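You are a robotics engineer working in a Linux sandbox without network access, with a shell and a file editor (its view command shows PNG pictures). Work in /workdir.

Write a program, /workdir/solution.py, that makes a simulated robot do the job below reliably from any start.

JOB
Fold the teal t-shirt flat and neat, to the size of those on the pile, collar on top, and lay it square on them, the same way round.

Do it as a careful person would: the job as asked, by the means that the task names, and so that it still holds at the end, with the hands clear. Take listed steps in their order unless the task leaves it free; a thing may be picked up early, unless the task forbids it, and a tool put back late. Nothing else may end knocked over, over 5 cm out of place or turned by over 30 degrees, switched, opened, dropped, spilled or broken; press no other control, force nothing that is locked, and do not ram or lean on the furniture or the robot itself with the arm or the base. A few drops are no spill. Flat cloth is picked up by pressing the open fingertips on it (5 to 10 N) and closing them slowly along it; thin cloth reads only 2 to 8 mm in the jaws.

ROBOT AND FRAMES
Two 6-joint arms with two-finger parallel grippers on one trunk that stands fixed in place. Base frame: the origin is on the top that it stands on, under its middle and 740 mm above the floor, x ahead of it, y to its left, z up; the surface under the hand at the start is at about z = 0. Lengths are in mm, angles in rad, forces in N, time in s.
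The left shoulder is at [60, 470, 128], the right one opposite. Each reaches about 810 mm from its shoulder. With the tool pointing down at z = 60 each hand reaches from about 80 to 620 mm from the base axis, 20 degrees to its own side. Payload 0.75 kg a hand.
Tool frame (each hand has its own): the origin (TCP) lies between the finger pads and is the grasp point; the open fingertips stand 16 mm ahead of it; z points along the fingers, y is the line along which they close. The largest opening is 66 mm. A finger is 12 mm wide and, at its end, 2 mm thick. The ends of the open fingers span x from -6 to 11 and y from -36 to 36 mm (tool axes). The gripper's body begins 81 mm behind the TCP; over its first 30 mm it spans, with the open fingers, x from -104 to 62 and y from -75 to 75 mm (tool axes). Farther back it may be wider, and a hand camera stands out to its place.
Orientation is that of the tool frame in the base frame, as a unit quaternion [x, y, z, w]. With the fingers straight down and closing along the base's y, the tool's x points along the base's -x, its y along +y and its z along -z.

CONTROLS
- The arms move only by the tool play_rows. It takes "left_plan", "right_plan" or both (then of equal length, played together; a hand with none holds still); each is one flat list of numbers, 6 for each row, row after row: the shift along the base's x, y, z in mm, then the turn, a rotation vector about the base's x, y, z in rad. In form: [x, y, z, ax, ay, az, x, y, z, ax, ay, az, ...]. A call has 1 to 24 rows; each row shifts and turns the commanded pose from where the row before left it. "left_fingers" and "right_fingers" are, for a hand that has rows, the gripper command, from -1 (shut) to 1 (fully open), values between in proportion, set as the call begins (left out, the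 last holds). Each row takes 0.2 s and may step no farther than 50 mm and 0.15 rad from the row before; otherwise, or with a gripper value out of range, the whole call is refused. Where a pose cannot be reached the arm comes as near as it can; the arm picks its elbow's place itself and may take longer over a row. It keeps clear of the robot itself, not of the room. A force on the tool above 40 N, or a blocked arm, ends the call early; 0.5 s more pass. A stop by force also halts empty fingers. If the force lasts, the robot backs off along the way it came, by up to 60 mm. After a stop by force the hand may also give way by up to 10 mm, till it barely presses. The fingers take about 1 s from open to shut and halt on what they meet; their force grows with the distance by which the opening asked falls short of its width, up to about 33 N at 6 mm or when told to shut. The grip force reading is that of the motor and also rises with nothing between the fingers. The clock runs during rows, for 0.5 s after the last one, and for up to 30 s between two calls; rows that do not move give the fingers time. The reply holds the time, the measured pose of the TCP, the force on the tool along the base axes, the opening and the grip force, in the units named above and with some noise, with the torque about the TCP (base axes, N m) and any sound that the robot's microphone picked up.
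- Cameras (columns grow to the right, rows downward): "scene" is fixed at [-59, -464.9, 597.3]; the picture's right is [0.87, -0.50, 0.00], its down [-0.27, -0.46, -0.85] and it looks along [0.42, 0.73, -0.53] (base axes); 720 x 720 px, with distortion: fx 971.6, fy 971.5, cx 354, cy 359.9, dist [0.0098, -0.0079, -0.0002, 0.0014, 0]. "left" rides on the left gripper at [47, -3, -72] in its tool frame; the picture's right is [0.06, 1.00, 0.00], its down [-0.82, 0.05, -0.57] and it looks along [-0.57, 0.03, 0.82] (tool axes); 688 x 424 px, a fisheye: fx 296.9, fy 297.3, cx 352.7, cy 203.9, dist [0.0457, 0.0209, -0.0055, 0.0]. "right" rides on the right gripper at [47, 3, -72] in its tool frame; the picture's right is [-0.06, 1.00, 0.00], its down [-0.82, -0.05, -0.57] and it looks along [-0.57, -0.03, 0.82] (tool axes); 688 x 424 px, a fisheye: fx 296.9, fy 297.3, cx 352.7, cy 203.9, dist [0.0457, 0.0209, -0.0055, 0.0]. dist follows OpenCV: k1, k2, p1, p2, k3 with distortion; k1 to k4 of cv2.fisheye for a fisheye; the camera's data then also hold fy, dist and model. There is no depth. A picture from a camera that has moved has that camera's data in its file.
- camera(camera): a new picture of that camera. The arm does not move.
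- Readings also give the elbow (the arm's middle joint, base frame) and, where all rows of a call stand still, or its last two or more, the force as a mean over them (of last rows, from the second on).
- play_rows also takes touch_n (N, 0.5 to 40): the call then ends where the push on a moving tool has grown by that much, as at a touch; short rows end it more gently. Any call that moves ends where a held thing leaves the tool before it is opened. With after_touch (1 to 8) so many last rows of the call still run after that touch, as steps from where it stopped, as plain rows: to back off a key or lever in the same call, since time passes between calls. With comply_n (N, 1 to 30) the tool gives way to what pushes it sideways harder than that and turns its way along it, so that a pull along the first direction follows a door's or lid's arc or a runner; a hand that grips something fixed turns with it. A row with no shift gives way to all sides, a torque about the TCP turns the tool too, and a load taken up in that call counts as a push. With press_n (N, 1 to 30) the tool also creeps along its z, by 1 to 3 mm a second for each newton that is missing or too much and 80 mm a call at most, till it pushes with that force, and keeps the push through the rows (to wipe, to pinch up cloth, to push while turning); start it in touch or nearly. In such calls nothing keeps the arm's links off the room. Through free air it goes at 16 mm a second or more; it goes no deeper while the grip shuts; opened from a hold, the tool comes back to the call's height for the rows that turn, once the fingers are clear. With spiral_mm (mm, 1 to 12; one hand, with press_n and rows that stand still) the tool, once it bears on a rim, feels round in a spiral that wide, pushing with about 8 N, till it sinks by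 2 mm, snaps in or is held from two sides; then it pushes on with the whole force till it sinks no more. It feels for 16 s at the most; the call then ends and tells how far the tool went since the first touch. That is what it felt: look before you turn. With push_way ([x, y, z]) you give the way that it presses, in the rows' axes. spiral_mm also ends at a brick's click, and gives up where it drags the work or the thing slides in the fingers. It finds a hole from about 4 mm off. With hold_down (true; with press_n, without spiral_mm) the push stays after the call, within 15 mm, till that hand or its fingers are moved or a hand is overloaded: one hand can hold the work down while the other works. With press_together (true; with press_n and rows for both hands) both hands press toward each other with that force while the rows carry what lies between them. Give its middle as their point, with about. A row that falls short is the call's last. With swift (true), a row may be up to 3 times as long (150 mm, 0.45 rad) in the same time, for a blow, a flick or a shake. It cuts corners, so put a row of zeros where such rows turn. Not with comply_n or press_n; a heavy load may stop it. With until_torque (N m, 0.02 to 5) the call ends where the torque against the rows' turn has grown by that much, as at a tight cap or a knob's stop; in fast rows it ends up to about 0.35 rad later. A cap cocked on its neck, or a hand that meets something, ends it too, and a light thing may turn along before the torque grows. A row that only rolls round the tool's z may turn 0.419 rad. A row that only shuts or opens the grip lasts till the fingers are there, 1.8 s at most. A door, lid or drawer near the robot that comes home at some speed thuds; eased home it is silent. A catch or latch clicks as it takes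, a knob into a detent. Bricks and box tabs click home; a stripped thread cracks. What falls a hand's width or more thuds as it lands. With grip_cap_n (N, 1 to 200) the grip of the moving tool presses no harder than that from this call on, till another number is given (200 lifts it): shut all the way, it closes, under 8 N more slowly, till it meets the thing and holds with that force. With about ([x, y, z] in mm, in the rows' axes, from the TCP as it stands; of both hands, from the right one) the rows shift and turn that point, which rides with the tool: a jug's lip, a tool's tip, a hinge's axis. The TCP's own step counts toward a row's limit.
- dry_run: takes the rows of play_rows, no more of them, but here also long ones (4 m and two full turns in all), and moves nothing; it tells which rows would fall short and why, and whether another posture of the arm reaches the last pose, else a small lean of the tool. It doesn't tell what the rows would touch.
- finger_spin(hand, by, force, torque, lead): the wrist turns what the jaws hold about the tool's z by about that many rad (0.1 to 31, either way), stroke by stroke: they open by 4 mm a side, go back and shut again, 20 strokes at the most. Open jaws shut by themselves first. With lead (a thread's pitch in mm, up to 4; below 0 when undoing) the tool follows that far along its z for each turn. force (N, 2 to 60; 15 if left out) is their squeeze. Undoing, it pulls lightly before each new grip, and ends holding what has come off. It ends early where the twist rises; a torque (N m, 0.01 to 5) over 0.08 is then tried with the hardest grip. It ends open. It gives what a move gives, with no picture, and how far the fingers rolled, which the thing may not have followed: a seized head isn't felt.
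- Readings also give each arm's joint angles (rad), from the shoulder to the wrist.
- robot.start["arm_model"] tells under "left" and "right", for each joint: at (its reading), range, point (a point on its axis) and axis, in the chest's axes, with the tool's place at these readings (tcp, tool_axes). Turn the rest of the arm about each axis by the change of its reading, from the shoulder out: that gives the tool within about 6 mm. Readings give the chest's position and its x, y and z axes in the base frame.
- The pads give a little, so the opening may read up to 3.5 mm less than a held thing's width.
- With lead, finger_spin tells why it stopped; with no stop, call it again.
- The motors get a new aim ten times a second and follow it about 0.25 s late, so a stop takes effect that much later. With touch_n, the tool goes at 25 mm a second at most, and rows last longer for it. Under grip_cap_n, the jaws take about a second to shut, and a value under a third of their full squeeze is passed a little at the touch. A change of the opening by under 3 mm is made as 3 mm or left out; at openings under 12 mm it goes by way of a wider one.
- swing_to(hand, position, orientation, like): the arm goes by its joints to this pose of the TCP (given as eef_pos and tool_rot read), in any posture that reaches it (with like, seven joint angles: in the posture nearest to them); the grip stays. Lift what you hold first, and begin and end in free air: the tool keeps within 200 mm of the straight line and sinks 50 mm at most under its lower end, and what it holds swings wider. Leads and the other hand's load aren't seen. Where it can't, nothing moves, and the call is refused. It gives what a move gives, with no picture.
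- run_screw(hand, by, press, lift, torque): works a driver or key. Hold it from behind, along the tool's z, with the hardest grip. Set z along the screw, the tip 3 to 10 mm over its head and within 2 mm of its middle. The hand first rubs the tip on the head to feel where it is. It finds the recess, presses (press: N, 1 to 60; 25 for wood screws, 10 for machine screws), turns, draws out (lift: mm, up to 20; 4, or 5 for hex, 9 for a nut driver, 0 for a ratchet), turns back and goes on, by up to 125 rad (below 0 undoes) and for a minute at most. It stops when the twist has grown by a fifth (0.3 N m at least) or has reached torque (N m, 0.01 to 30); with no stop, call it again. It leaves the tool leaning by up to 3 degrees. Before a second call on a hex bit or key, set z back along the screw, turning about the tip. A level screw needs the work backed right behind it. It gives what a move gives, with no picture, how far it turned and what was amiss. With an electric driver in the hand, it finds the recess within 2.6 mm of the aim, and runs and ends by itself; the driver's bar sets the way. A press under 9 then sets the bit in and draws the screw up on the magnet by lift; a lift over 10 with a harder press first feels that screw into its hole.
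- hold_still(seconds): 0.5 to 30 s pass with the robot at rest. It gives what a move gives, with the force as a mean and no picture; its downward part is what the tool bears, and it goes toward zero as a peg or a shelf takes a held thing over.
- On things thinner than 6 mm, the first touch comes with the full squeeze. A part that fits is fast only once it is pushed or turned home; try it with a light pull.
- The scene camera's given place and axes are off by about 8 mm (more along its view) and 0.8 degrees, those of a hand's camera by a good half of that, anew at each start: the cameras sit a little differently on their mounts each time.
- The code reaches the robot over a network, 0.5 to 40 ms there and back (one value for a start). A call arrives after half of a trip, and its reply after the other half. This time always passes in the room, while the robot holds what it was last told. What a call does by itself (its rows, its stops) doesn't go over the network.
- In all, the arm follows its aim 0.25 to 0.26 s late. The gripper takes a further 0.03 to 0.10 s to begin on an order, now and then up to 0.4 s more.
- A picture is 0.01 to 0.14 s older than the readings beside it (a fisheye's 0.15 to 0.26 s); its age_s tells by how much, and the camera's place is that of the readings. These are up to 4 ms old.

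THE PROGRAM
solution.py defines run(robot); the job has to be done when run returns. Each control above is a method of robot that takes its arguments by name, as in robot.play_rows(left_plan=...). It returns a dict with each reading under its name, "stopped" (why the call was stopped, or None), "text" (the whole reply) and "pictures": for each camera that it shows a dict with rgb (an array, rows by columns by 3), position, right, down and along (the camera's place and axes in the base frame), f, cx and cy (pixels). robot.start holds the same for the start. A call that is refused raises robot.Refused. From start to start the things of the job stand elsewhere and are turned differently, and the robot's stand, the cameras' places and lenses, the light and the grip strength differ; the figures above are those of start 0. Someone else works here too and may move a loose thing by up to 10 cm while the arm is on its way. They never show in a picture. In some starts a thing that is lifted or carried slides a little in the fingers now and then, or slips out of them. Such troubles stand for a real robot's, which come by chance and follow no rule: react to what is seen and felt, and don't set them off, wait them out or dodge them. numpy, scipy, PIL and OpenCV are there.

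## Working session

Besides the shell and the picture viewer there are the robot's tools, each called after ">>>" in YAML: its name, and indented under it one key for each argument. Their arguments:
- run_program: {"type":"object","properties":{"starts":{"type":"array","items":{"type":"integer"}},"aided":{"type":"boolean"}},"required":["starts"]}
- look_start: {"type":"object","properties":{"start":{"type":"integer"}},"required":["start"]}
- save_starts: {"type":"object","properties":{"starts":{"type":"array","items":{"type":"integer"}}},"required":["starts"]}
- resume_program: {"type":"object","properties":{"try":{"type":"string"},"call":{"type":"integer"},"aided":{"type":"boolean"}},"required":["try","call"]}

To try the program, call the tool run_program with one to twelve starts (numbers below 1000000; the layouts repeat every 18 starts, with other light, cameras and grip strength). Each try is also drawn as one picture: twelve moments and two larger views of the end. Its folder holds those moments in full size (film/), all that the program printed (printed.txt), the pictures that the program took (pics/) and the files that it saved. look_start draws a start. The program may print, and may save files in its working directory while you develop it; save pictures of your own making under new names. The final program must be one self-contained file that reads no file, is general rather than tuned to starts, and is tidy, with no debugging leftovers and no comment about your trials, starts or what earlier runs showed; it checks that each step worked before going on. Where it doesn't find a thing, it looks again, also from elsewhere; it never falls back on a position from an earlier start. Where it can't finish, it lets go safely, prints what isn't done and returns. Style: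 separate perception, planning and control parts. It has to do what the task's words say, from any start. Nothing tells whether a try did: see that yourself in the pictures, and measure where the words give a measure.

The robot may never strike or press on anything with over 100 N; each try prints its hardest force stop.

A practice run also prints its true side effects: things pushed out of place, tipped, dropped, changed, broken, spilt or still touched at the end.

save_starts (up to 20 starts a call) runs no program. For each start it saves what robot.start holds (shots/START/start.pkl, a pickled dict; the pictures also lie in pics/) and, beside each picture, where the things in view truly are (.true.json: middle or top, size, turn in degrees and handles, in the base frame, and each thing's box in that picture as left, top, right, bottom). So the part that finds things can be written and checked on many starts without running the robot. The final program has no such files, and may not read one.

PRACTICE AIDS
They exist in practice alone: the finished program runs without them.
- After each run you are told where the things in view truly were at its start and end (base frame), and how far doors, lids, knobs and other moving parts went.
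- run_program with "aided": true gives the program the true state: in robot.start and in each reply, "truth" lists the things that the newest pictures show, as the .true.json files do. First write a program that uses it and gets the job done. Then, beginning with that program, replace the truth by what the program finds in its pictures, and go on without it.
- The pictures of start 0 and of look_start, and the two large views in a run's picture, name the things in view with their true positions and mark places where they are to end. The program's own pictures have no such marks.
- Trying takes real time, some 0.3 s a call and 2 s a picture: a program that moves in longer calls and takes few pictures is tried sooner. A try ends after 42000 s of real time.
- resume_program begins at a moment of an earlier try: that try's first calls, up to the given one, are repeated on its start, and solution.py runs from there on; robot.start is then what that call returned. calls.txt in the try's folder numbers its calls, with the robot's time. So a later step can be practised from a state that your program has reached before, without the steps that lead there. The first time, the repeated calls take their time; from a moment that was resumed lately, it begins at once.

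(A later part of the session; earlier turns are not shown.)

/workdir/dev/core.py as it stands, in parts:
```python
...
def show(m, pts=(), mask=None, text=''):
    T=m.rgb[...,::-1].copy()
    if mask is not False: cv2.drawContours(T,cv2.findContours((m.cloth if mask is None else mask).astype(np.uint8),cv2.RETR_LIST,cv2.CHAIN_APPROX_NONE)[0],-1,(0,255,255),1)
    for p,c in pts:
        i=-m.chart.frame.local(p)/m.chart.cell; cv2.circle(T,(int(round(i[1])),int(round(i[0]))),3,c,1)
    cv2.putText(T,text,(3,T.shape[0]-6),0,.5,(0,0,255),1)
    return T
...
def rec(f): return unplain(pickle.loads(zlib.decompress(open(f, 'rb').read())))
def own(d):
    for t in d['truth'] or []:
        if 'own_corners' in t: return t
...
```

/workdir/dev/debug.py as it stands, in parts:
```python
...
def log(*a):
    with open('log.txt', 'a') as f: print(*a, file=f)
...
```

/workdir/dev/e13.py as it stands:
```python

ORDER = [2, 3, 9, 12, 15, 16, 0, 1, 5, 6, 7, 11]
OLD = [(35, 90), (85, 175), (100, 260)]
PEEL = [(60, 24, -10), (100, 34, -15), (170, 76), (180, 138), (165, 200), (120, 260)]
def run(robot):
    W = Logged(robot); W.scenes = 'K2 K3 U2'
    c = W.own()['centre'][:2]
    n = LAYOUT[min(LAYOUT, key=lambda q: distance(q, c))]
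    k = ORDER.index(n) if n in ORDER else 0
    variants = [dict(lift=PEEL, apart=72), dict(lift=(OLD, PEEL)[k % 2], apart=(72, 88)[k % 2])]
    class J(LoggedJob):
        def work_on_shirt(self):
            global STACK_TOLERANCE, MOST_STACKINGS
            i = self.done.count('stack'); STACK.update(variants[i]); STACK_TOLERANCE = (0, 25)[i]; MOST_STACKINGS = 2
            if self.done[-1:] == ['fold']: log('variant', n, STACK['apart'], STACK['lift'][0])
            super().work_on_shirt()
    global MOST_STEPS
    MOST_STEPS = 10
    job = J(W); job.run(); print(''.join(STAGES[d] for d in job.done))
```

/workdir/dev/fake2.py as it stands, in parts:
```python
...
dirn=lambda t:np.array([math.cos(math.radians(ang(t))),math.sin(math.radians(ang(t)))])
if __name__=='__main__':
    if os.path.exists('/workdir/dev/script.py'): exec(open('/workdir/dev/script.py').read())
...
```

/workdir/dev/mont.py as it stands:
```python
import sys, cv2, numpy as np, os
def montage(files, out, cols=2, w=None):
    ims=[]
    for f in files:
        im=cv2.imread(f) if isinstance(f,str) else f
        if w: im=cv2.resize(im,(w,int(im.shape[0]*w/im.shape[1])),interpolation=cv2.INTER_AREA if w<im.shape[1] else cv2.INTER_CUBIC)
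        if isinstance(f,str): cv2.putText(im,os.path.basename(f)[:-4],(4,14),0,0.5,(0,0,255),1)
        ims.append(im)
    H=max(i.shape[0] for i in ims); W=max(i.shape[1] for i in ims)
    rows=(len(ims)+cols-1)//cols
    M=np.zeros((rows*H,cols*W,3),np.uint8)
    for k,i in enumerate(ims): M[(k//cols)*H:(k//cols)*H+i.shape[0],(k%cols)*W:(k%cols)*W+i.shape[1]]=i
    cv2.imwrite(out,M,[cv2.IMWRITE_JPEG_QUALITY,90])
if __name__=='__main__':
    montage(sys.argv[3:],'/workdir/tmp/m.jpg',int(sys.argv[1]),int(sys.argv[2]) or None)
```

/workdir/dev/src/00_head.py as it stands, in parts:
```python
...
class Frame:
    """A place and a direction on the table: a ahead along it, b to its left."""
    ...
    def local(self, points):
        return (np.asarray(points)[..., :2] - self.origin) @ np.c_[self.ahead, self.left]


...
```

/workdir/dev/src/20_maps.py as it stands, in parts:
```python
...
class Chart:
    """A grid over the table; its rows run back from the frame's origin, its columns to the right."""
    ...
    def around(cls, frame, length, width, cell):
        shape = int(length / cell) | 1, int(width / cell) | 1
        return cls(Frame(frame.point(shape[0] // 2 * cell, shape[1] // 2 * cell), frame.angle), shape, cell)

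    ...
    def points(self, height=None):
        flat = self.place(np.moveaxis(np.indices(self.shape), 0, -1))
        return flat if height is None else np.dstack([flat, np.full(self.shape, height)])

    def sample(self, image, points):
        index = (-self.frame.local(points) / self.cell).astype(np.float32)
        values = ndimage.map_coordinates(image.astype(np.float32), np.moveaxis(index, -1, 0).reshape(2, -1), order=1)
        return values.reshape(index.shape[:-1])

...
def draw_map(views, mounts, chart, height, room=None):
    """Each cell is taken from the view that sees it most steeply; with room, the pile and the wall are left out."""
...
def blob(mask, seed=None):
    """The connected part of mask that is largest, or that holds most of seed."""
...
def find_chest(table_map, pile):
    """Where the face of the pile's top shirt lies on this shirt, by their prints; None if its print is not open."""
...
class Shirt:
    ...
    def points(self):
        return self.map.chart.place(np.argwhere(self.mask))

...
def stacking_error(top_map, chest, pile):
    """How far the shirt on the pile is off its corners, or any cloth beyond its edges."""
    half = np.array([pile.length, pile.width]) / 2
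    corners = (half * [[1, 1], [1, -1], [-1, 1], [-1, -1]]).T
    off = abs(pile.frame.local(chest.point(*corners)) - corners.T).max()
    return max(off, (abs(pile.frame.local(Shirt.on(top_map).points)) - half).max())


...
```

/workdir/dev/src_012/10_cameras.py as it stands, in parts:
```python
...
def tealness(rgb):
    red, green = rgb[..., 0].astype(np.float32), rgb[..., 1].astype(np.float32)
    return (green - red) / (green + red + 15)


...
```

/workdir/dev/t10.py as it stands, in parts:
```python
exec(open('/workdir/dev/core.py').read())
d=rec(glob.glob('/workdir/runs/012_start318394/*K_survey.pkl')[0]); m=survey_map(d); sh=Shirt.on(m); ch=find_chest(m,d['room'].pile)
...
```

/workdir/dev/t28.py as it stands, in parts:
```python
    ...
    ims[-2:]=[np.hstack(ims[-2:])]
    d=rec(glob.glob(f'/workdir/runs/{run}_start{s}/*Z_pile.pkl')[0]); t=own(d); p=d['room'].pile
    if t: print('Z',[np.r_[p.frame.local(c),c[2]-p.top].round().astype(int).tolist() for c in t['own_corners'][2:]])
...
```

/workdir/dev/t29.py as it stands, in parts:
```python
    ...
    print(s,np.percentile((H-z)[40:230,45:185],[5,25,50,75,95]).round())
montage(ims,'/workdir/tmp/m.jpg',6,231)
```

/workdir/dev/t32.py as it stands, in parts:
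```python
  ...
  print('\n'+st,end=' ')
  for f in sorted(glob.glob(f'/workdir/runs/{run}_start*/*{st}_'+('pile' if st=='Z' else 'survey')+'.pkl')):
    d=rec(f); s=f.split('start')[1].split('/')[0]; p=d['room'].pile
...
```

>>> run_program:
  starts: [307334,344793,810171,808770,947895,220894,770940,273763,787667,175398,267415,757901]
  aided: true

```text
start 307334: the program ran to its end; ended at 484 s after 244 calls; force stops 0; side effects: none; picture: runs/013_start307334/film.png
truly, at the start (base frame, mm): teal t-shirt middle [220.0, 99.0, 19.0], its own corners (two of the hem, then the upper outer ends) [[187.0, 108.0, -5.0], [182.0, 83.0, -5.0], [250.0, 14.0, -5.0], [113.0, 152.0, -5.0]], the middle of its top edge [223.0, 147.0, -5.0], 25% lying open; folded teal t-shirt middle [119.0, -206.0, 43.0]; folded teal t-shirt middle [125.0, -204.0, 23.0]; folded teal t-shirt middle [117.0, -201.0, 3.0]; lint roller middle [466.0, 535.0, 19.0], turned -76.0 degrees
truly, at the end (base frame, mm): teal t-shirt middle [103.0, -204.0, 56.0], its own corners (two of the hem, then the upper outer ends) [[162.0, -84.0, 35.0], [202.0, -220.0, 38.0], [132.0, -154.0, 51.0], [150.0, -204.0, 52.0]], the middle of its top edge [205.0, -164.0, 45.0], 27% lying open; folded teal t-shirt middle [114.0, -208.0, 33.0]; folded teal t-shirt middle [122.0, -206.0, 16.0]; folded teal t-shirt middle [115.0, -202.0, 1.0]; lint roller middle [466.0, 535.0, 19.0], turned -76.0 degrees
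Trouble: the left hand holds no cloth
Trouble: the left hand holds no cloth
Trouble: the left hand holds no cloth
Trouble: the left hand holds no cloth
Trouble: the left hand holds no cloth
Not done: the shirt is on the pile, but was not seen to be neat.
ABJK

start 344793: the program ran to its end; ended at 491 s after 253 calls; force stops 0; side effects: none; picture: runs/013_start344793/film.png
truly, at the start (base frame, mm): teal t-shirt middle [220.0, 106.0, 19.0], its own corners (two of the hem, then the upper outer ends) [[186.0, 105.0, -4.0], [188.0, 80.0, -4.0], [274.0, 33.0, -5.0], [102.0, 125.0, -5.0]], the middle of its top edge [209.0, 152.0, -4.0], 25% lying open; folded teal t-shirt middle [153.0, -257.0, 43.0]; folded teal t-shirt middle [159.0, -260.0, 23.0]; folded teal t-shirt middle [155.0, -252.0, 4.0]; lint roller middle [439.0, 562.0, 20.0], turned -75.0 degrees
truly, at the end (base frame, mm): teal t-shirt middle [142.0, -249.0, 59.0], its own corners (two of the hem, then the upper outer ends) [[233.0, -277.0, 49.0], [189.0, -333.0, 42.0], [190.0, -254.0, 60.0], [166.0, -294.0, 65.0]], the middle of its top edge [246.0, -286.0, 46.0], 27% lying open; folded teal t-shirt middle [150.0, -256.0, 34.0]; folded teal t-shirt middle [156.0, -260.0, 17.0]; folded teal t-shirt middle [154.0, -252.0, 2.0]; lint roller middle [439.0, 562.0, 20.0], turned -75.0 degrees; sticky notes middle [560.0, -441.0, -1.0], turned -92.0 degrees
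Trouble: the left hand holds no cloth
Trouble: the left hand holds no cloth
Trouble: the left hand holds no cloth
Trouble: the left hand holds no cloth
Trouble: the left hand holds no cloth
Not done: the shirt is on the pile, but was not seen to be neat.
ABJK

start 810171: the program ran to its end; ended at 475 s after 245 calls; force stops 0; side effects: none; picture: runs/013_start810171/film.png
truly, at the start (base frame, mm): teal t-shirt middle [335.0, 42.0, 25.0], its own corners (two of the hem, then the upper outer ends) [[303.0, 54.0, 1.0], [296.0, 30.0, 1.0], [359.0, -45.0, 1.0], [233.0, 103.0, 1.0]], the middle of its top edge [342.0, 89.0, 1.0], 25% lying open; folded teal t-shirt middle [85.0, -235.0, 49.0]; folded teal t-shirt middle [91.0, -238.0, 29.0]; folded teal t-shirt middle [87.0, -231.0, 9.0]
truly, at the end (base frame, mm): teal t-shirt middle [83.0, -235.0, 66.0], its own corners (two of the hem, then the upper outer ends) [[183.0, -234.0, 54.0], [128.0, -322.0, 53.0], [135.0, -251.0, 67.0], [115.0, -273.0, 71.0]], the middle of its top edge [195.0, -268.0, 52.0], 27% lying open; folded teal t-shirt middle [84.0, -236.0, 42.0]; folded teal t-shirt middle [90.0, -239.0, 24.0]; folded teal t-shirt middle [86.0, -231.0, 8.0]; sticky notes middle [442.0, -509.0, 5.0], turned -108.0 degrees; lint roller middle [595.0, 490.0, 25.0], turned -91.0 degrees
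Trouble: the left hand holds no cloth
Trouble: the left hand holds no cloth
Trouble: the left hand holds no cloth
Trouble: the left hand holds no cloth
Trouble: the left hand holds no cloth
Not done: the shirt is on the pile, but was not seen to be neat.
ABJK

start 808770: the program ran to its end; ended at 480 s after 253 calls; force stops 0; side effects: none; picture: runs/013_start808770/film.png
truly, at the start (base frame, mm): teal t-shirt middle [327.0, 69.0, 19.0], its own corners (two of the hem, then the upper outer ends) [[304.0, 94.0, -4.0], [287.0, 75.0, -4.0], [311.0, -20.0, -5.0], [261.0, 168.0, -5.0]], the middle of its top edge [354.0, 109.0, -4.0], 25% lying open; folded teal t-shirt middle [131.0, -211.0, 43.0]; folded teal t-shirt middle [136.0, -214.0, 23.0]; folded teal t-shirt middle [132.0, -207.0, 4.0]
truly, at the end (base frame, mm): teal t-shirt middle [127.0, -210.0, 60.0], its own corners (two of the hem, then the upper outer ends) [[236.0, -228.0, 44.0], [172.0, -269.0, 44.0], [176.0, -185.0, 63.0], [160.0, -245.0, 65.0]], the middle of its top edge [234.0, -245.0, 44.0], 27% lying open; folded teal t-shirt middle [128.0, -211.0, 35.0]; folded teal t-shirt middle [135.0, -214.0, 18.0]; folded teal t-shirt middle [132.0, -207.0, 2.0]; sticky notes middle [417.0, -502.0, -1.0], turned -108.0 degrees
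Trouble: the left hand holds no cloth
Trouble: the left hand holds no cloth
Trouble: the left hand holds no cloth
Trouble: the left hand holds no cloth
Trouble: the left hand holds no cloth
Not done: the shirt is on the pile, but was not seen to be neat.
ABJK

start 947895: the program ran to its end; ended at 479 s after 247 calls; force stops 0; side effects: none; picture: runs/013_start947895/film.png
truly, at the start (base frame, mm): teal t-shirt middle [342.0, 35.0, 22.0], its own corners (two of the hem, then the upper outer ends) [[313.0, 53.0, -1.0], [302.0, 30.0, -1.0], [350.0, -55.0, -2.0], [253.0, 114.0, -2.0]], the middle of its top edge [358.0, 80.0, -1.0], 25% lying open; folded teal t-shirt middle [95.0, -226.0, 46.0]; folded teal t-shirt middle [100.0, -229.0, 26.0]; folded teal t-shirt middle [97.0, -221.0, 7.0]; lint roller middle [570.0, 469.0, 23.0], turned -87.0 degrees
truly, at the end (base frame, mm): teal t-shirt middle [96.0, -224.0, 61.0], its own corners (two of the hem, then the upper outer ends) [[181.0, -244.0, 56.0], [136.0, -332.0, 59.0], [146.0, -251.0, 56.0], [128.0, -263.0, 56.0]], the middle of its top edge [208.0, -259.0, 45.0], 29% lying open; folded teal t-shirt middle [92.0, -226.0, 39.0]; folded teal t-shirt middle [99.0, -229.0, 21.0]; folded teal t-shirt middle [96.0, -221.0, 5.0]; sticky notes middle [475.0, -536.0, 2.0], turned -104.0 degrees
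Trouble: the left hand holds no cloth
Trouble: the left hand holds no cloth
Trouble: the left hand holds no cloth
Trouble: the left hand holds no cloth
Trouble: the left hand holds no cloth
Not done: the shirt is on the pile, but was not seen to be neat.
ABJK

start 220894: the program ran to its end; ended at 479 s after 247 calls; force stops 0; side effects: none; picture: runs/013_start220894/film.png
truly, at the start (base frame, mm): teal t-shirt middle [266.0, 68.0, 23.0], its own corners (two of the hem, then the upper outer ends) [[236.0, 85.0, -1.0], [225.0, 62.0, -1.0], [275.0, -22.0, -1.0], [175.0, 145.0, -1.0]], the middle of its top edge [280.0, 113.0, -1.0], 25% lying open; folded teal t-shirt middle [154.0, -261.0, 47.0]; folded teal t-shirt middle [160.0, -263.0, 27.0]; folded teal t-shirt middle [154.0, -257.0, 7.0]
truly, at the end (base frame, mm): teal t-shirt middle [156.0, -264.0, 63.0], its own corners (two of the hem, then the upper outer ends) [[252.0, -254.0, 53.0], [194.0, -331.0, 55.0], [210.0, -265.0, 64.0], [205.0, -260.0, 55.0]], the middle of its top edge [264.0, -293.0, 38.0], 27% lying open; folded teal t-shirt middle [149.0, -262.0, 38.0]; folded teal t-shirt middle [156.0, -264.0, 21.0]; folded teal t-shirt middle [152.0, -257.0, 5.0]; sticky notes middle [487.0, -540.0, 3.0], turned -103.0 degrees
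Trouble: the left hand holds no cloth
Trouble: the left hand holds no cloth
Trouble: the left hand holds no cloth
Trouble: the left hand holds no cloth
Trouble: the left hand holds no cloth
Not done: the shirt is on the pile, but was not seen to be neat.
ABJK

start 770940: the program ran to its end; ended at 484 s after 244 calls; force stops 0; side effects: none; picture: runs/013_start770940/film.png
truly, at the start (base frame, mm): teal t-shirt middle [312.0, 22.0, 24.0], its own corners (two of the hem, then the upper outer ends) [[281.0, 36.0, 1.0], [272.0, 12.0, 1.0], [329.0, -67.0, 1.0], [214.0, 90.0, 1.0]], the middle of its top edge [322.0, 68.0, 1.0], 25% lying open; folded teal t-shirt middle [137.0, -228.0, 49.0]; folded teal t-shirt middle [143.0, -226.0, 29.0]; folded teal t-shirt middle [135.0, -223.0, 9.0]; lint roller middle [503.0, 508.0, 25.0], turned -78.0 degrees
truly, at the end (base frame, mm): teal t-shirt middle [134.0, -230.0, 62.0], its own corners (two of the hem, then the upper outer ends) [[206.0, -133.0, 43.0], [223.0, -261.0, 44.0], [160.0, -178.0, 62.0], [173.0, -231.0, 56.0]], the middle of its top edge [241.0, -185.0, 45.0], 29% lying open; folded teal t-shirt middle [129.0, -234.0, 39.0]; folded teal t-shirt middle [135.0, -233.0, 23.0]; folded teal t-shirt middle [128.0, -229.0, 7.0]; lint roller middle [503.0, 508.0, 25.0], turned -78.0 degrees
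Trouble: the right hand holds no cloth
Trouble: the right hand holds no cloth
Trouble: the left hand holds no cloth
Trouble: the left hand holds no cloth
Trouble: the left hand holds no cloth
Not done: the shirt is on the pile, but was not seen to be neat.
ABJK

start 273763: the program ran to its end; ended at 468 s after 242 calls; force stops 0; side effects: none; picture: runs/013_start273763/film.png
truly, at the start (base frame, mm): teal t-shirt middle [338.0, 93.0, 20.0], its own corners (two of the hem, then the upper outer ends) [[315.0, 118.0, -3.0], [298.0, 100.0, -3.0], [320.0, 5.0, -4.0], [275.0, 194.0, -4.0]], the middle of its top edge [366.0, 133.0, -3.0], 25% lying open; folded teal t-shirt middle [158.0, -179.0, 44.0]; folded teal t-shirt middle [164.0, -180.0, 24.0]; folded teal t-shirt middle [157.0, -175.0, 5.0]; lint roller middle [554.0, 510.0, 21.0], turned -86.0 degrees
truly, at the end (base frame, mm): teal t-shirt middle [162.0, -177.0, 60.0], its own corners (two of the hem, then the upper outer ends) [[248.0, -135.0, 48.0], [230.0, -220.0, 39.0], [219.0, -145.0, 62.0], [201.0, -212.0, 63.0]], the middle of its top edge [272.0, -159.0, 44.0], 26% lying open; folded teal t-shirt middle [156.0, -181.0, 37.0]; folded teal t-shirt middle [162.0, -181.0, 19.0]; folded teal t-shirt middle [156.0, -175.0, 3.0]; sticky notes middle [489.0, -498.0, 0.0], turned -103.0 degrees
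Trouble: the left hand holds no cloth
Trouble: the left hand holds no cloth
Trouble: the left hand holds no cloth
Trouble: the left hand holds no cloth
Trouble: the left hand holds no cloth
Not done: the shirt is on the pile, but was not seen to be neat.
ABJK

start 787667: the program ran to its end; ended at 426 s after 217 calls; force stops 0; side effects: none; picture: runs/013_start787667/film.png
truly, at the start (base frame, mm): teal t-shirt middle [225.0, 177.0, 17.0], its own corners (two of the hem, then the upper outer ends) [[192.0, 184.0, -6.0], [188.0, 159.0, -6.0], [261.0, 93.0, -7.0], [116.0, 224.0, -7.0]], the middle of its top edge [226.0, 224.0, -7.0], 25% lying open; sticky notes middle [551.0, -374.0, -3.0], turned -94.0 degrees; lint roller middle [471.0, 633.0, 18.0], turned -77.0 degrees; folded teal t-shirt middle [213.0, -156.0, 41.0]; folded teal t-shirt middle [218.0, -153.0, 21.0]; folded teal t-shirt middle [210.0, -153.0, 2.0]
truly, at the end (base frame, mm): teal t-shirt middle [213.0, -150.0, 55.0], its own corners (two of the hem, then the upper outer ends) [[259.0, -53.0, 39.0], [315.0, -145.0, 36.0], [206.0, -86.0, 62.0], [262.0, -144.0, 50.0]], the middle of its top edge [301.0, -78.0, 33.0], 28% lying open; folded teal t-shirt middle [210.0, -160.0, 33.0]; folded teal t-shirt middle [215.0, -157.0, 16.0]; folded teal t-shirt middle [207.0, -156.0, 0.0]; sticky notes middle [551.0, -374.0, -3.0], turned -94.0 degrees; lint roller middle [471.0, 633.0, 18.0], turned -77.0 degrees
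Trouble: no edge where one should be
Trouble: no edge where one should be
Trouble: the right hand holds no cloth
Trouble: the left hand holds no cloth
Trouble: the left hand holds no cloth
Not done: the shirt is on the pile, but was not seen to be neat.
ABJK

start 175398: the program ran to its end; ended at 472 s after 246 calls; force stops 0; side effects: none; picture: runs/013_start175398/film.png
truly, at the start (base frame, mm): teal t-shirt middle [305.0, 108.0, 24.0], its own corners (two of the hem, then the upper outer ends) [[279.0, 130.0, 1.0], [264.0, 109.0, 1.0], [297.0, 17.0, 0.0], [230.0, 200.0, 0.0]], the middle of its top edge [327.0, 150.0, 1.0], 25% lying open; folded teal t-shirt middle [103.0, -166.0, 48.0]; folded teal t-shirt middle [109.0, -166.0, 28.0]; folded teal t-shirt middle [102.0, -161.0, 9.0]; lint roller middle [495.0, 583.0, 25.0], turned -81.0 degrees
truly, at the end (base frame, mm): teal t-shirt middle [91.0, -164.0, 61.0], its own corners (two of the hem, then the upper outer ends) [[187.0, -114.0, 48.0], [182.0, -215.0, 43.0], [128.0, -130.0, 65.0], [127.0, -209.0, 65.0]], the middle of its top edge [198.0, -150.0, 50.0], 26% lying open; folded teal t-shirt middle [97.0, -167.0, 39.0]; folded teal t-shirt middle [105.0, -167.0, 22.0]; folded teal t-shirt middle [100.0, -162.0, 7.0]; lint roller middle [495.0, 583.0, 25.0], turned -81.0 degrees; sticky notes middle [507.0, -427.0, 4.0], turned -98.0 degrees
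Trouble: the left hand holds no cloth
Trouble: the left hand holds no cloth
Trouble: the left hand holds no cloth
Trouble: the left hand holds no cloth
Trouble: the left hand holds no cloth
Not done: the shirt is on the pile, but was not seen to be neat.
ABJK

start 267415: the program ran to its end; ended at 470 s after 245 calls; force stops 0; side effects: none; picture: runs/013_start267415/film.png
truly, at the start (base frame, mm): teal t-shirt middle [219.0, 73.0, 22.0], its own corners (two of the hem, then the upper outer ends) [[196.0, 98.0, -2.0], [179.0, 79.0, -2.0], [201.0, -16.0, -2.0], [156.0, 173.0, -2.0]], the middle of its top edge [247.0, 112.0, -2.0], 25% lying open; folded teal t-shirt middle [202.0, -238.0, 46.0]; folded teal t-shirt middle [208.0, -238.0, 26.0]; folded teal t-shirt middle [201.0, -233.0, 6.0]
truly, at the end (base frame, mm): teal t-shirt middle [204.0, -240.0, 63.0], its own corners (two of the hem, then the upper outer ends) [[267.0, -249.0, 47.0], [253.0, -256.0, 49.0], [249.0, -201.0, 67.0], [260.0, -251.0, 53.0]], the middle of its top edge [329.0, -222.0, 38.0], 27% lying open; folded teal t-shirt middle [198.0, -240.0, 38.0]; folded teal t-shirt middle [206.0, -239.0, 20.0]; folded teal t-shirt middle [200.0, -234.0, 4.0]; lint roller middle [472.0, 559.0, 22.0], turned -78.0 degrees; sticky notes middle [534.0, -449.0, 2.0], turned -95.0 degrees
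Trouble: the right hand holds no cloth
Trouble: the left hand holds no cloth
Trouble: the left hand holds no cloth
Trouble: the left hand holds no cloth
Trouble: the left hand holds no cloth
Not done: the shirt is on the pile, but was not seen to be neat.
ABJK

start 757901: the program ran to its end; ended at 475 s after 245 calls; force stops 0; side effects: none; picture: runs/013_start757901/film.png
truly, at the start (base frame, mm): teal t-shirt middle [327.0, 42.0, 22.0], its own corners (two of the hem, then the upper outer ends) [[301.0, 64.0, -1.0], [286.0, 43.0, -1.0], [322.0, -48.0, -2.0], [250.0, 133.0, -2.0]], the middle of its top edge [349.0, 85.0, -1.0], 25% lying open; folded teal t-shirt middle [103.0, -193.0, 46.0]; folded teal t-shirt middle [109.0, -195.0, 26.0]; folded teal t-shirt middle [104.0, -188.0, 7.0]; lint roller middle [592.0, 510.0, 23.0], turned -89.0 degrees
truly, at the end (base frame, mm): teal t-shirt middle [98.0, -188.0, 62.0], its own corners (two of the hem, then the upper outer ends) [[194.0, -174.0, 42.0], [172.0, -225.0, 52.0], [137.0, -153.0, 75.0], [144.0, -191.0, 53.0]], the middle of its top edge [207.0, -212.0, 48.0], 25% lying open; folded teal t-shirt middle [100.0, -193.0, 37.0]; folded teal t-shirt middle [107.0, -195.0, 20.0]; folded teal t-shirt middle [103.0, -188.0, 5.0]; sticky notes middle [463.0, -492.0, 2.0], turned -106.0 degrees; lint roller middle [592.0, 510.0, 23.0], turned -89.0 degrees
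Trouble: the left hand holds no cloth
Trouble: the left hand holds no cloth
Trouble: the left hand holds no cloth
Trouble: the left hand holds no cloth
Trouble: the left hand holds no cloth
Not done: the shirt is on the pile, but was not seen to be neat.
ABJK
```

```bash
cd /workdir/dev
cat > t27.py <<'E'
exec(open('/workdir/dev/core.py').read())
def sweep(views,chart,heights):
    cost=[]
    G=[cv2.cvtColor(v.rgb,cv2.COLOR_RGB2GRAY).astype(np.float32) for v in views]
    G=[cv2.GaussianBlur(g,(0,0),.8)-cv2.GaussianBlur(g,(0,0),4) for g in G]; G=[g/np.sqrt(cv2.GaussianBlur(g*g,(0,0),5)+1) for g in G]
    for z in heights:
        P=chart.points(z); S=[v.sample(g,P) for v,g in zip(views,G)]; W=[v.sample(v.clear*255,P)>250 for v in views]
        num=sum(S[i]*S[j]*(W[i]&W[j]) for i,j in itertools.combinations(range(len(S)),2)); den=sum((W[i]&W[j])*1. for i,j in itertools.combinations(range(len(S)),2))
        cost.append(cv2.GaussianBlur(num.astype(np.float32),(0,0),7/chart.cell)/(cv2.GaussianBlur(den,(0,0),7/chart.cell)+.05))
    return heights[np.argmax(cost,0)].astype(np.float32)
def surface(d,p,z):
    ch=Chart.around(p.frame,290,290,1.0); H=sweep(d['data'][0],ch,np.arange(z-35,z+35,1.5)); H=ndimage.median_filter(H,11)
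    P=np.dstack([ch.points(),H]); ch2=replace(ch); ch2.points=lambda h:P
    return H,draw_map(d['data'][0],d['mounts'],ch2,0)
def finals(run,S=()):
    """first Z look after each stacking"""
    for s in S or sorted([f.split('start')[1] for f in glob.glob(f'/workdir/runs/{run}_start*')],key=int):
        fs=sorted(glob.glob(f'/workdir/runs/{run}_start{s}/[0-9]*.pkl'))
        for a,b in zip(fs,fs[1:]):
            if b.endswith('Z_pile.pkl') and not a.endswith('Z_pile.pkl'): yield s,b
if __name__=='__main__':
  ims=[]
  for s,f in finals(sys.argv[1],sys.argv[2:]):
    d=rec(f); p=d['room'].pile; H,m=surface(d,p,p.top+25); c=145; core=H[c-85:c+80,c-70:c+70]-p.top
    top=draw_map(d['data'][0],d['mounts'],Chart.around(p.frame,290,290,1.0),p.top+22); im=show(top,[],False,f'{s} L{int(s)%18}'); cv2.rectangle(im,(int(c-p.width/2),int(c-p.length/2)),(int(c+p.width/2),int(c+p.length/2)),(0,0,255),1); ims.append(im)
    im=cv2.applyColorMap(np.clip((H-p.top)*5,0,255).astype(np.uint8),cv2.COLORMAP_JET); im[~m.cloth]=255; ims.append(im)
    ch=find_chest(top,p); t=own(d); txt=f"{s} L{int(s)%18} h{np.percentile(core,[5,50,95]).round().astype(int)} sd {core.std():.1f}"
    if ch: txt+=f" print {p.frame.local(ch.origin).round().astype(int)} {ch.angle-p.frame.angle:.0f} err {stacking_error(top,ch,p):.0f}"
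    if t:
        q=max([t for t in d['truth'] if 'folded' in t['name']],key=lambda t:t['top_z']); L=lambda x:p.frame.local(x).round().astype(int).tolist()
        txt+=f" thick {t['top_z']-q['top_z']:.0f} neck {L(t['neck'])} hem {L(t['own_corners'][:2])} sl {L(t['own_corners'][2:])}"
    print(txt)
  montage(ims,'/workdir/tmp/m.jpg',6,265)
E
python3 t27.py 013; grep -m7 '^U ' ../runs/013_start273763/log.txt | cut -c1-220; grep -B1 -A3 'J aim' ../runs/013_start787667/log.txt | cut -c1-130 | head -16
```

```text
175398 L6 h[16 28 42] sd 8.2 print [-1  3] 2 err 8 thick 38 neck [99, 3] hem [[92, 41], [84, -56]] sl [[29, 31], [23, -45]]
220894 L16 h[20 35 50] sd 10.5 print [ 9 -9] -2 err 21 thick 45 neck [97, -10] hem [[79, 17], [48, -58]] sl [[45, 7], [44, 8]]
267415 L7 h[21 36 48] sd 8.4 print [  7 -20] -1 err 22 thick 41 neck [123, -11] hem [[51, -26], [38, -30]] sl [[40, 25], [43, -26]]
273763 L1 h[19 31 40] sd 6.7 print [11  5] 4 err 19 thick 34 neck [104, 19] hem [[80, 35], [70, -45]] sl [[52, 27], [33, -36]]
307334 L2 h[11 24 41] sd 7.7 print [-1 -1] 3 err 16 thick 41 neck [96, 9] hem [[85, 99], [77, -41]] sl [[30, 45], [30, -10]]
344793 L3 h[18 30 46] sd 8.5 print [0 1] 1 err 20 thick 46 neck [90, 1] hem [[74, 11], [62, -59]] sl [[26, 13], [20, -32]]
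757901 L11 h[17 35 44] sd 8.3 print [  4 -11] -2 err 16 thick 35 neck [102, -10] hem [[85, 29], [67, -21]] sl [[19, 44], [37, 8]]
770940 L0 h[17 26 48] sd 9.8 print [2 0] 3 err 11 thick 45 neck [93, 12] hem [[94, 64], [63, -53]] sl [[26, 41], [27, -13]]
787667 L5 h[20 28 42] sd 7.6 print [12 -5] 4 err 19 thick 43 neck [107, 14] hem [[97, 53], [92, -49]] sl [[21, 56], [45, -21]]
808770 L12 h[22 37 46] sd 8.1 print [ 1 -3] 2 err 9 thick 38 neck [98, 2] hem [[97, 22], [51, -40]] sl [[23, 39], [29, -22]]
810171 L9 h[23 34 44] sd 7.1 print [ 2 -2] 0 err 20 thick 44 neck [103, 0] hem [[84, 29], [69, -64]] sl [[49, 3], [36, -27]]
947895 L15 h[18 28 46] sd 7.6 print [7 8] 0 err 26 thick 46 neck [109, 9] hem [[79, 15], [67, -85]] sl [[49, -6], [39, -23]]
U pressed t=251.8 w=1454 | l [235 -95  71] e=[ 1.  -2.4 -4. ] yaw=99 tilt=[  7 -39] g=30.0 F=[ 0 -1  2] | r [ 256 -225   71] e=[ 0.6  0.2 -3.5] yaw=99 tilt=[-1  6] g=30.0 F=[0 0 2]
U shut t=258.4 w=1586 | l [235 -95  71] e=[  2.7  -4.3 -47.2] yaw=99 tilt=[  7 -40] g=0.0 F=[ 0 -2  7] | r [ 256 -225   71] e=[  0.8   1.  -46.3] yaw=99 tilt=[0 6] g=0.0 F=[0 1 6]
U pressed t=264.4 w=1674 | l [235 -95  71] e=[-2.6 -2.7  7.9] yaw=98 tilt=[  6 -40] g=30.0 F=[ 1 -3  2] | r [ 256 -225   71] e=[ 0.5  1.5 -1.7] yaw=99 tilt=[0 7] g=30.0 F=[0 0 3]
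U shut t=266.5 w=1678 | l [235 -95  71] e=[-1.5 -2.3 -8.1] yaw=99 tilt=[  7 -41] g=0.0 F=[0 0 3] | r [ 256 -225   71] e=[  0.2   1.5 -19.8] yaw=99 tilt=[0 7] g=0.0 F=[0 1 3]
U pressed t=271.5 w=1709 | l [235 -95  71] e=[ 0.5 -0.9  7. ] yaw=99 tilt=[  6 -41] g=30.0 F=[ 0 -2  3] | r [ 256 -225   71] e=[ 2.3  1.6 -7.5] yaw=99 tilt=[0 7] g=30.0 F=[0 0 3]
U shut t=273.7 w=1720 | l [235 -95  71] e=[  0.7  -1.5 -16.6] yaw=99 tilt=[  6 -41] g=0.0 F=[ 0 -1  3] | r [ 256 -225   71] e=[  2.4   1.  -31.2] yaw=98 tilt=[0 7] g=0.0 F=[2 1 3]
U at t=274.8 w=1730 | l [236 -96  79] e=[ -0.1   2.7 -11. ] yaw=99 tilt=[  6 -38] g=0.0 F=[ 0  0 -4] | r [ 258 -224   64] e=[-2.4 -1.7 -4. ] yaw=99 tilt=[-1  6] g=0.0 F=[ 0  0 -4]
J plan t=133.6 w=605 fold cost 709 end [array([518.,  46.,   9.]), array([114.,  10.,   9.])]
J aim t=147.2 w=614 left shift=[-2. -1.] differs=0.010
J aim t=147.2 w=614 right shift=[-1.  1.] differs=0.005
J pressed t=151.4 w=640 | l [489   4  -7] e=[3.  0.7 2.3] yaw=-195 tilt=[18 -5] g=41.8 F=[ 2 -3 10] | r [113 107  -7] e=[-1.   1.6
J shut t=158.0 w=749 | l [489   4  -7] e=[6.6 3.7 2. ] yaw=-195 tilt=[18 -5] g=5.5 F=[-1  2  9] | r [113 107  -7] e=[-1.9  2.2  2.
J at t=159.6 w=765 | l [495   8  20] e=[-0.3 -2.7 10.7] yaw=-195 tilt=[17 -4] g=3.1 F=[-7  9 -1] | r [111 110  20] e=[ 1.7  2.5 13
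```

View /workdir/tmp/m.jpg

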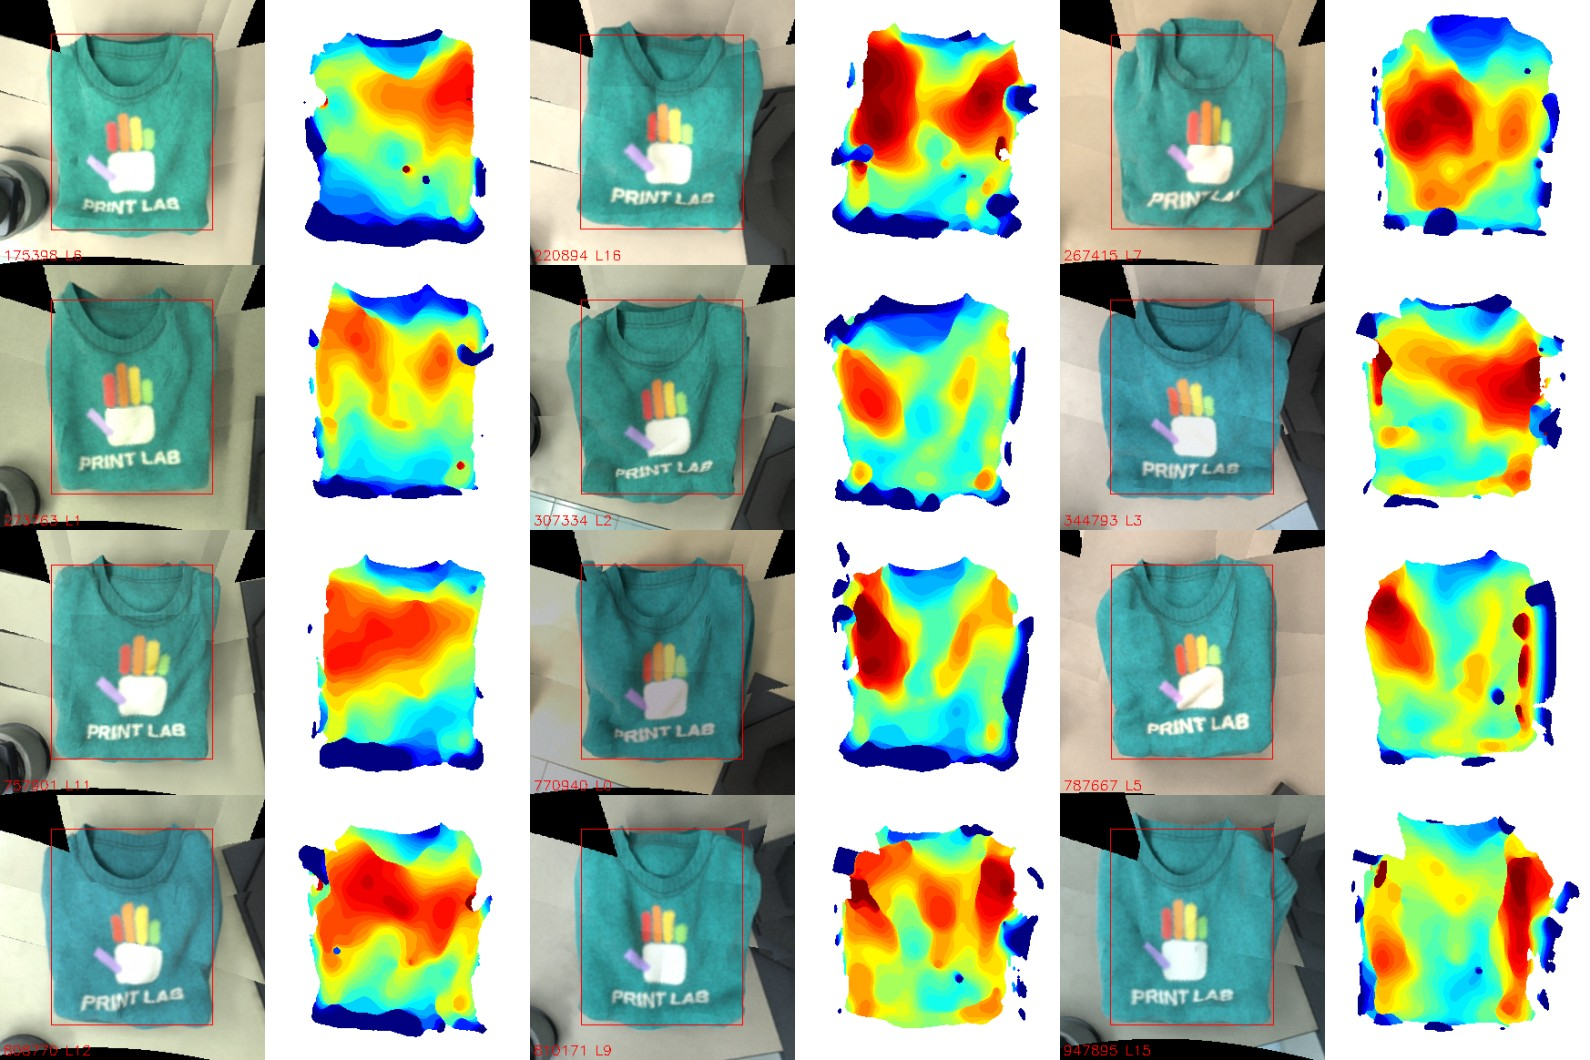

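```bash
cd /workdir/dev; python3 - <<'E'
exec(open('/workdir/dev/core.py').read())
import re
ims=[]
for s in sorted([f.split('start')[1] for f in glob.glob('/workdir/runs/013_start*')],key=int):
    out=[]
    for f in sorted(glob.glob(f'/workdir/runs/013_start{s}/*Z_pile.pkl')):
        d=rec(f); t=own(d); q=max([t for t in d['truth'] if 'folded' in t['name']],key=lambda t:t['top_z']); out.append(f"{t['top_z']:.0f}/{t['centre'][2]:.0f}/{q['top_z']:.0f}")
    d=rec(glob.glob(f'/workdir/runs/013_start{s}/*K_survey.pkl')[0]); t=own(d); F=Frame(np.array(t['neck'][:2]),6)
    L=[l for l in open(f'/workdir/runs/013_start{s}/log.txt') if l.startswith('K scene')]
    hang=[]
    for l in L:
        o=np.array(eval(re.search(r'own=(\[\[.*\]\])',l)[1])); n=np.array(eval(l.split('neck=')[1])); hang.append((o[:,2]-n[2]).astype(int).tolist())
    print(s,out[0],out[1],out[-1],'strip',F.local(t['own_corners'][2:]).round().astype(int).tolist(),t['top_z']-d['room'].table//1,'hang',hang)
    for f in sorted(glob.glob(f'/workdir/runs/013_start{s}/*K_scene*.jpg')):
        im=cv2.imread(f); m=blob(ndimage.binary_opening(tealness(im[...,::-1])>.22,iterations=3)); r,c=np.argwhere(m).mean(0).astype(int)
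        im=cv2.copyMakeBorder(im,200,200,200,200,0)[r+20:r+380,c+40:c+360].copy(); cv2.putText(im,s,(4,20),0,.7,(0,0,255),2); ims.append(im)
montage(ims,'/workdir/tmp/m.jpg',6,260)
E
```

```text
175398 98/68/60 85/62/54 85/61/54 strip [[-103, 52], [-98, -63]] 23.0 hang [[-3, -7, 85, 65], [-6, 2, 80, 70]]
220894 102/71/57 96/63/54 96/63/54 strip [[-103, 35], [-116, -43]] 25.0 hang [[-10, -10, 55, 49], [-15, -13, 50, 44]]
267415 98/69/57 92/63/55 92/63/55 strip [[-102, 31], [-101, -56]] 39.0 hang [[41, 22, 78, 60], [48, 35, 76, 65]]
273763 89/66/55 82/60/52 82/60/52 strip [[-85, 25], [-122, -59]] 26.0 hang [[-3, -2, 64, 70], [-7, 13, 61, 75]]
307334 94/61/53 94/56/48 94/56/48 strip [[-94, 58], [-104, -62]] 32.0 hang [[-10, -14, 68, 57], [-12, -6, 64, 58]]
344793 100/64/54 92/59/49 92/59/49 strip [[-106, 36], [-103, -52]] 29.0 hang [[0, -6, 81, 58], [-11, -14, 76, 58]]
757901 92/68/57 86/61/53 86/62/53 strip [[-99, 50], [-110, -64]] 28.0 hang [[-1, 6, 102, 53], [-4, 11, 97, 53]]
770940 104/69/59 93/63/56 91/62/56 strip [[-96, 41], [-113, -58]] 23.0 hang [[-17, -9, 68, 61], [-20, 0, 64, 62]]
787667 94/62/51 81/56/50 81/55/50 strip [[-98, 47], [-95, -57]] 24.0 hang [[-6, 3, 88, 63], [-5, 3, 89, 62]]
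808770 91/66/53 86/60/51 86/60/51 strip [[-98, 36], [-103, -54]] 26.0 hang [[-14, 2, 86, 60], [-20, 6, 78, 63]]
810171 103/73/59 95/66/58 95/66/58 strip [[-94, 29], [-106, -55]] 27.0 hang [[-3, -13, 67, 64], [-11, -3, 62, 68]]
947895 102/66/56 96/61/54 96/61/54 strip [[-107, 37], [-101, -60]] 30.0 hang [[11, -5, 68, 54], [7, 2, 65, 58]]
```

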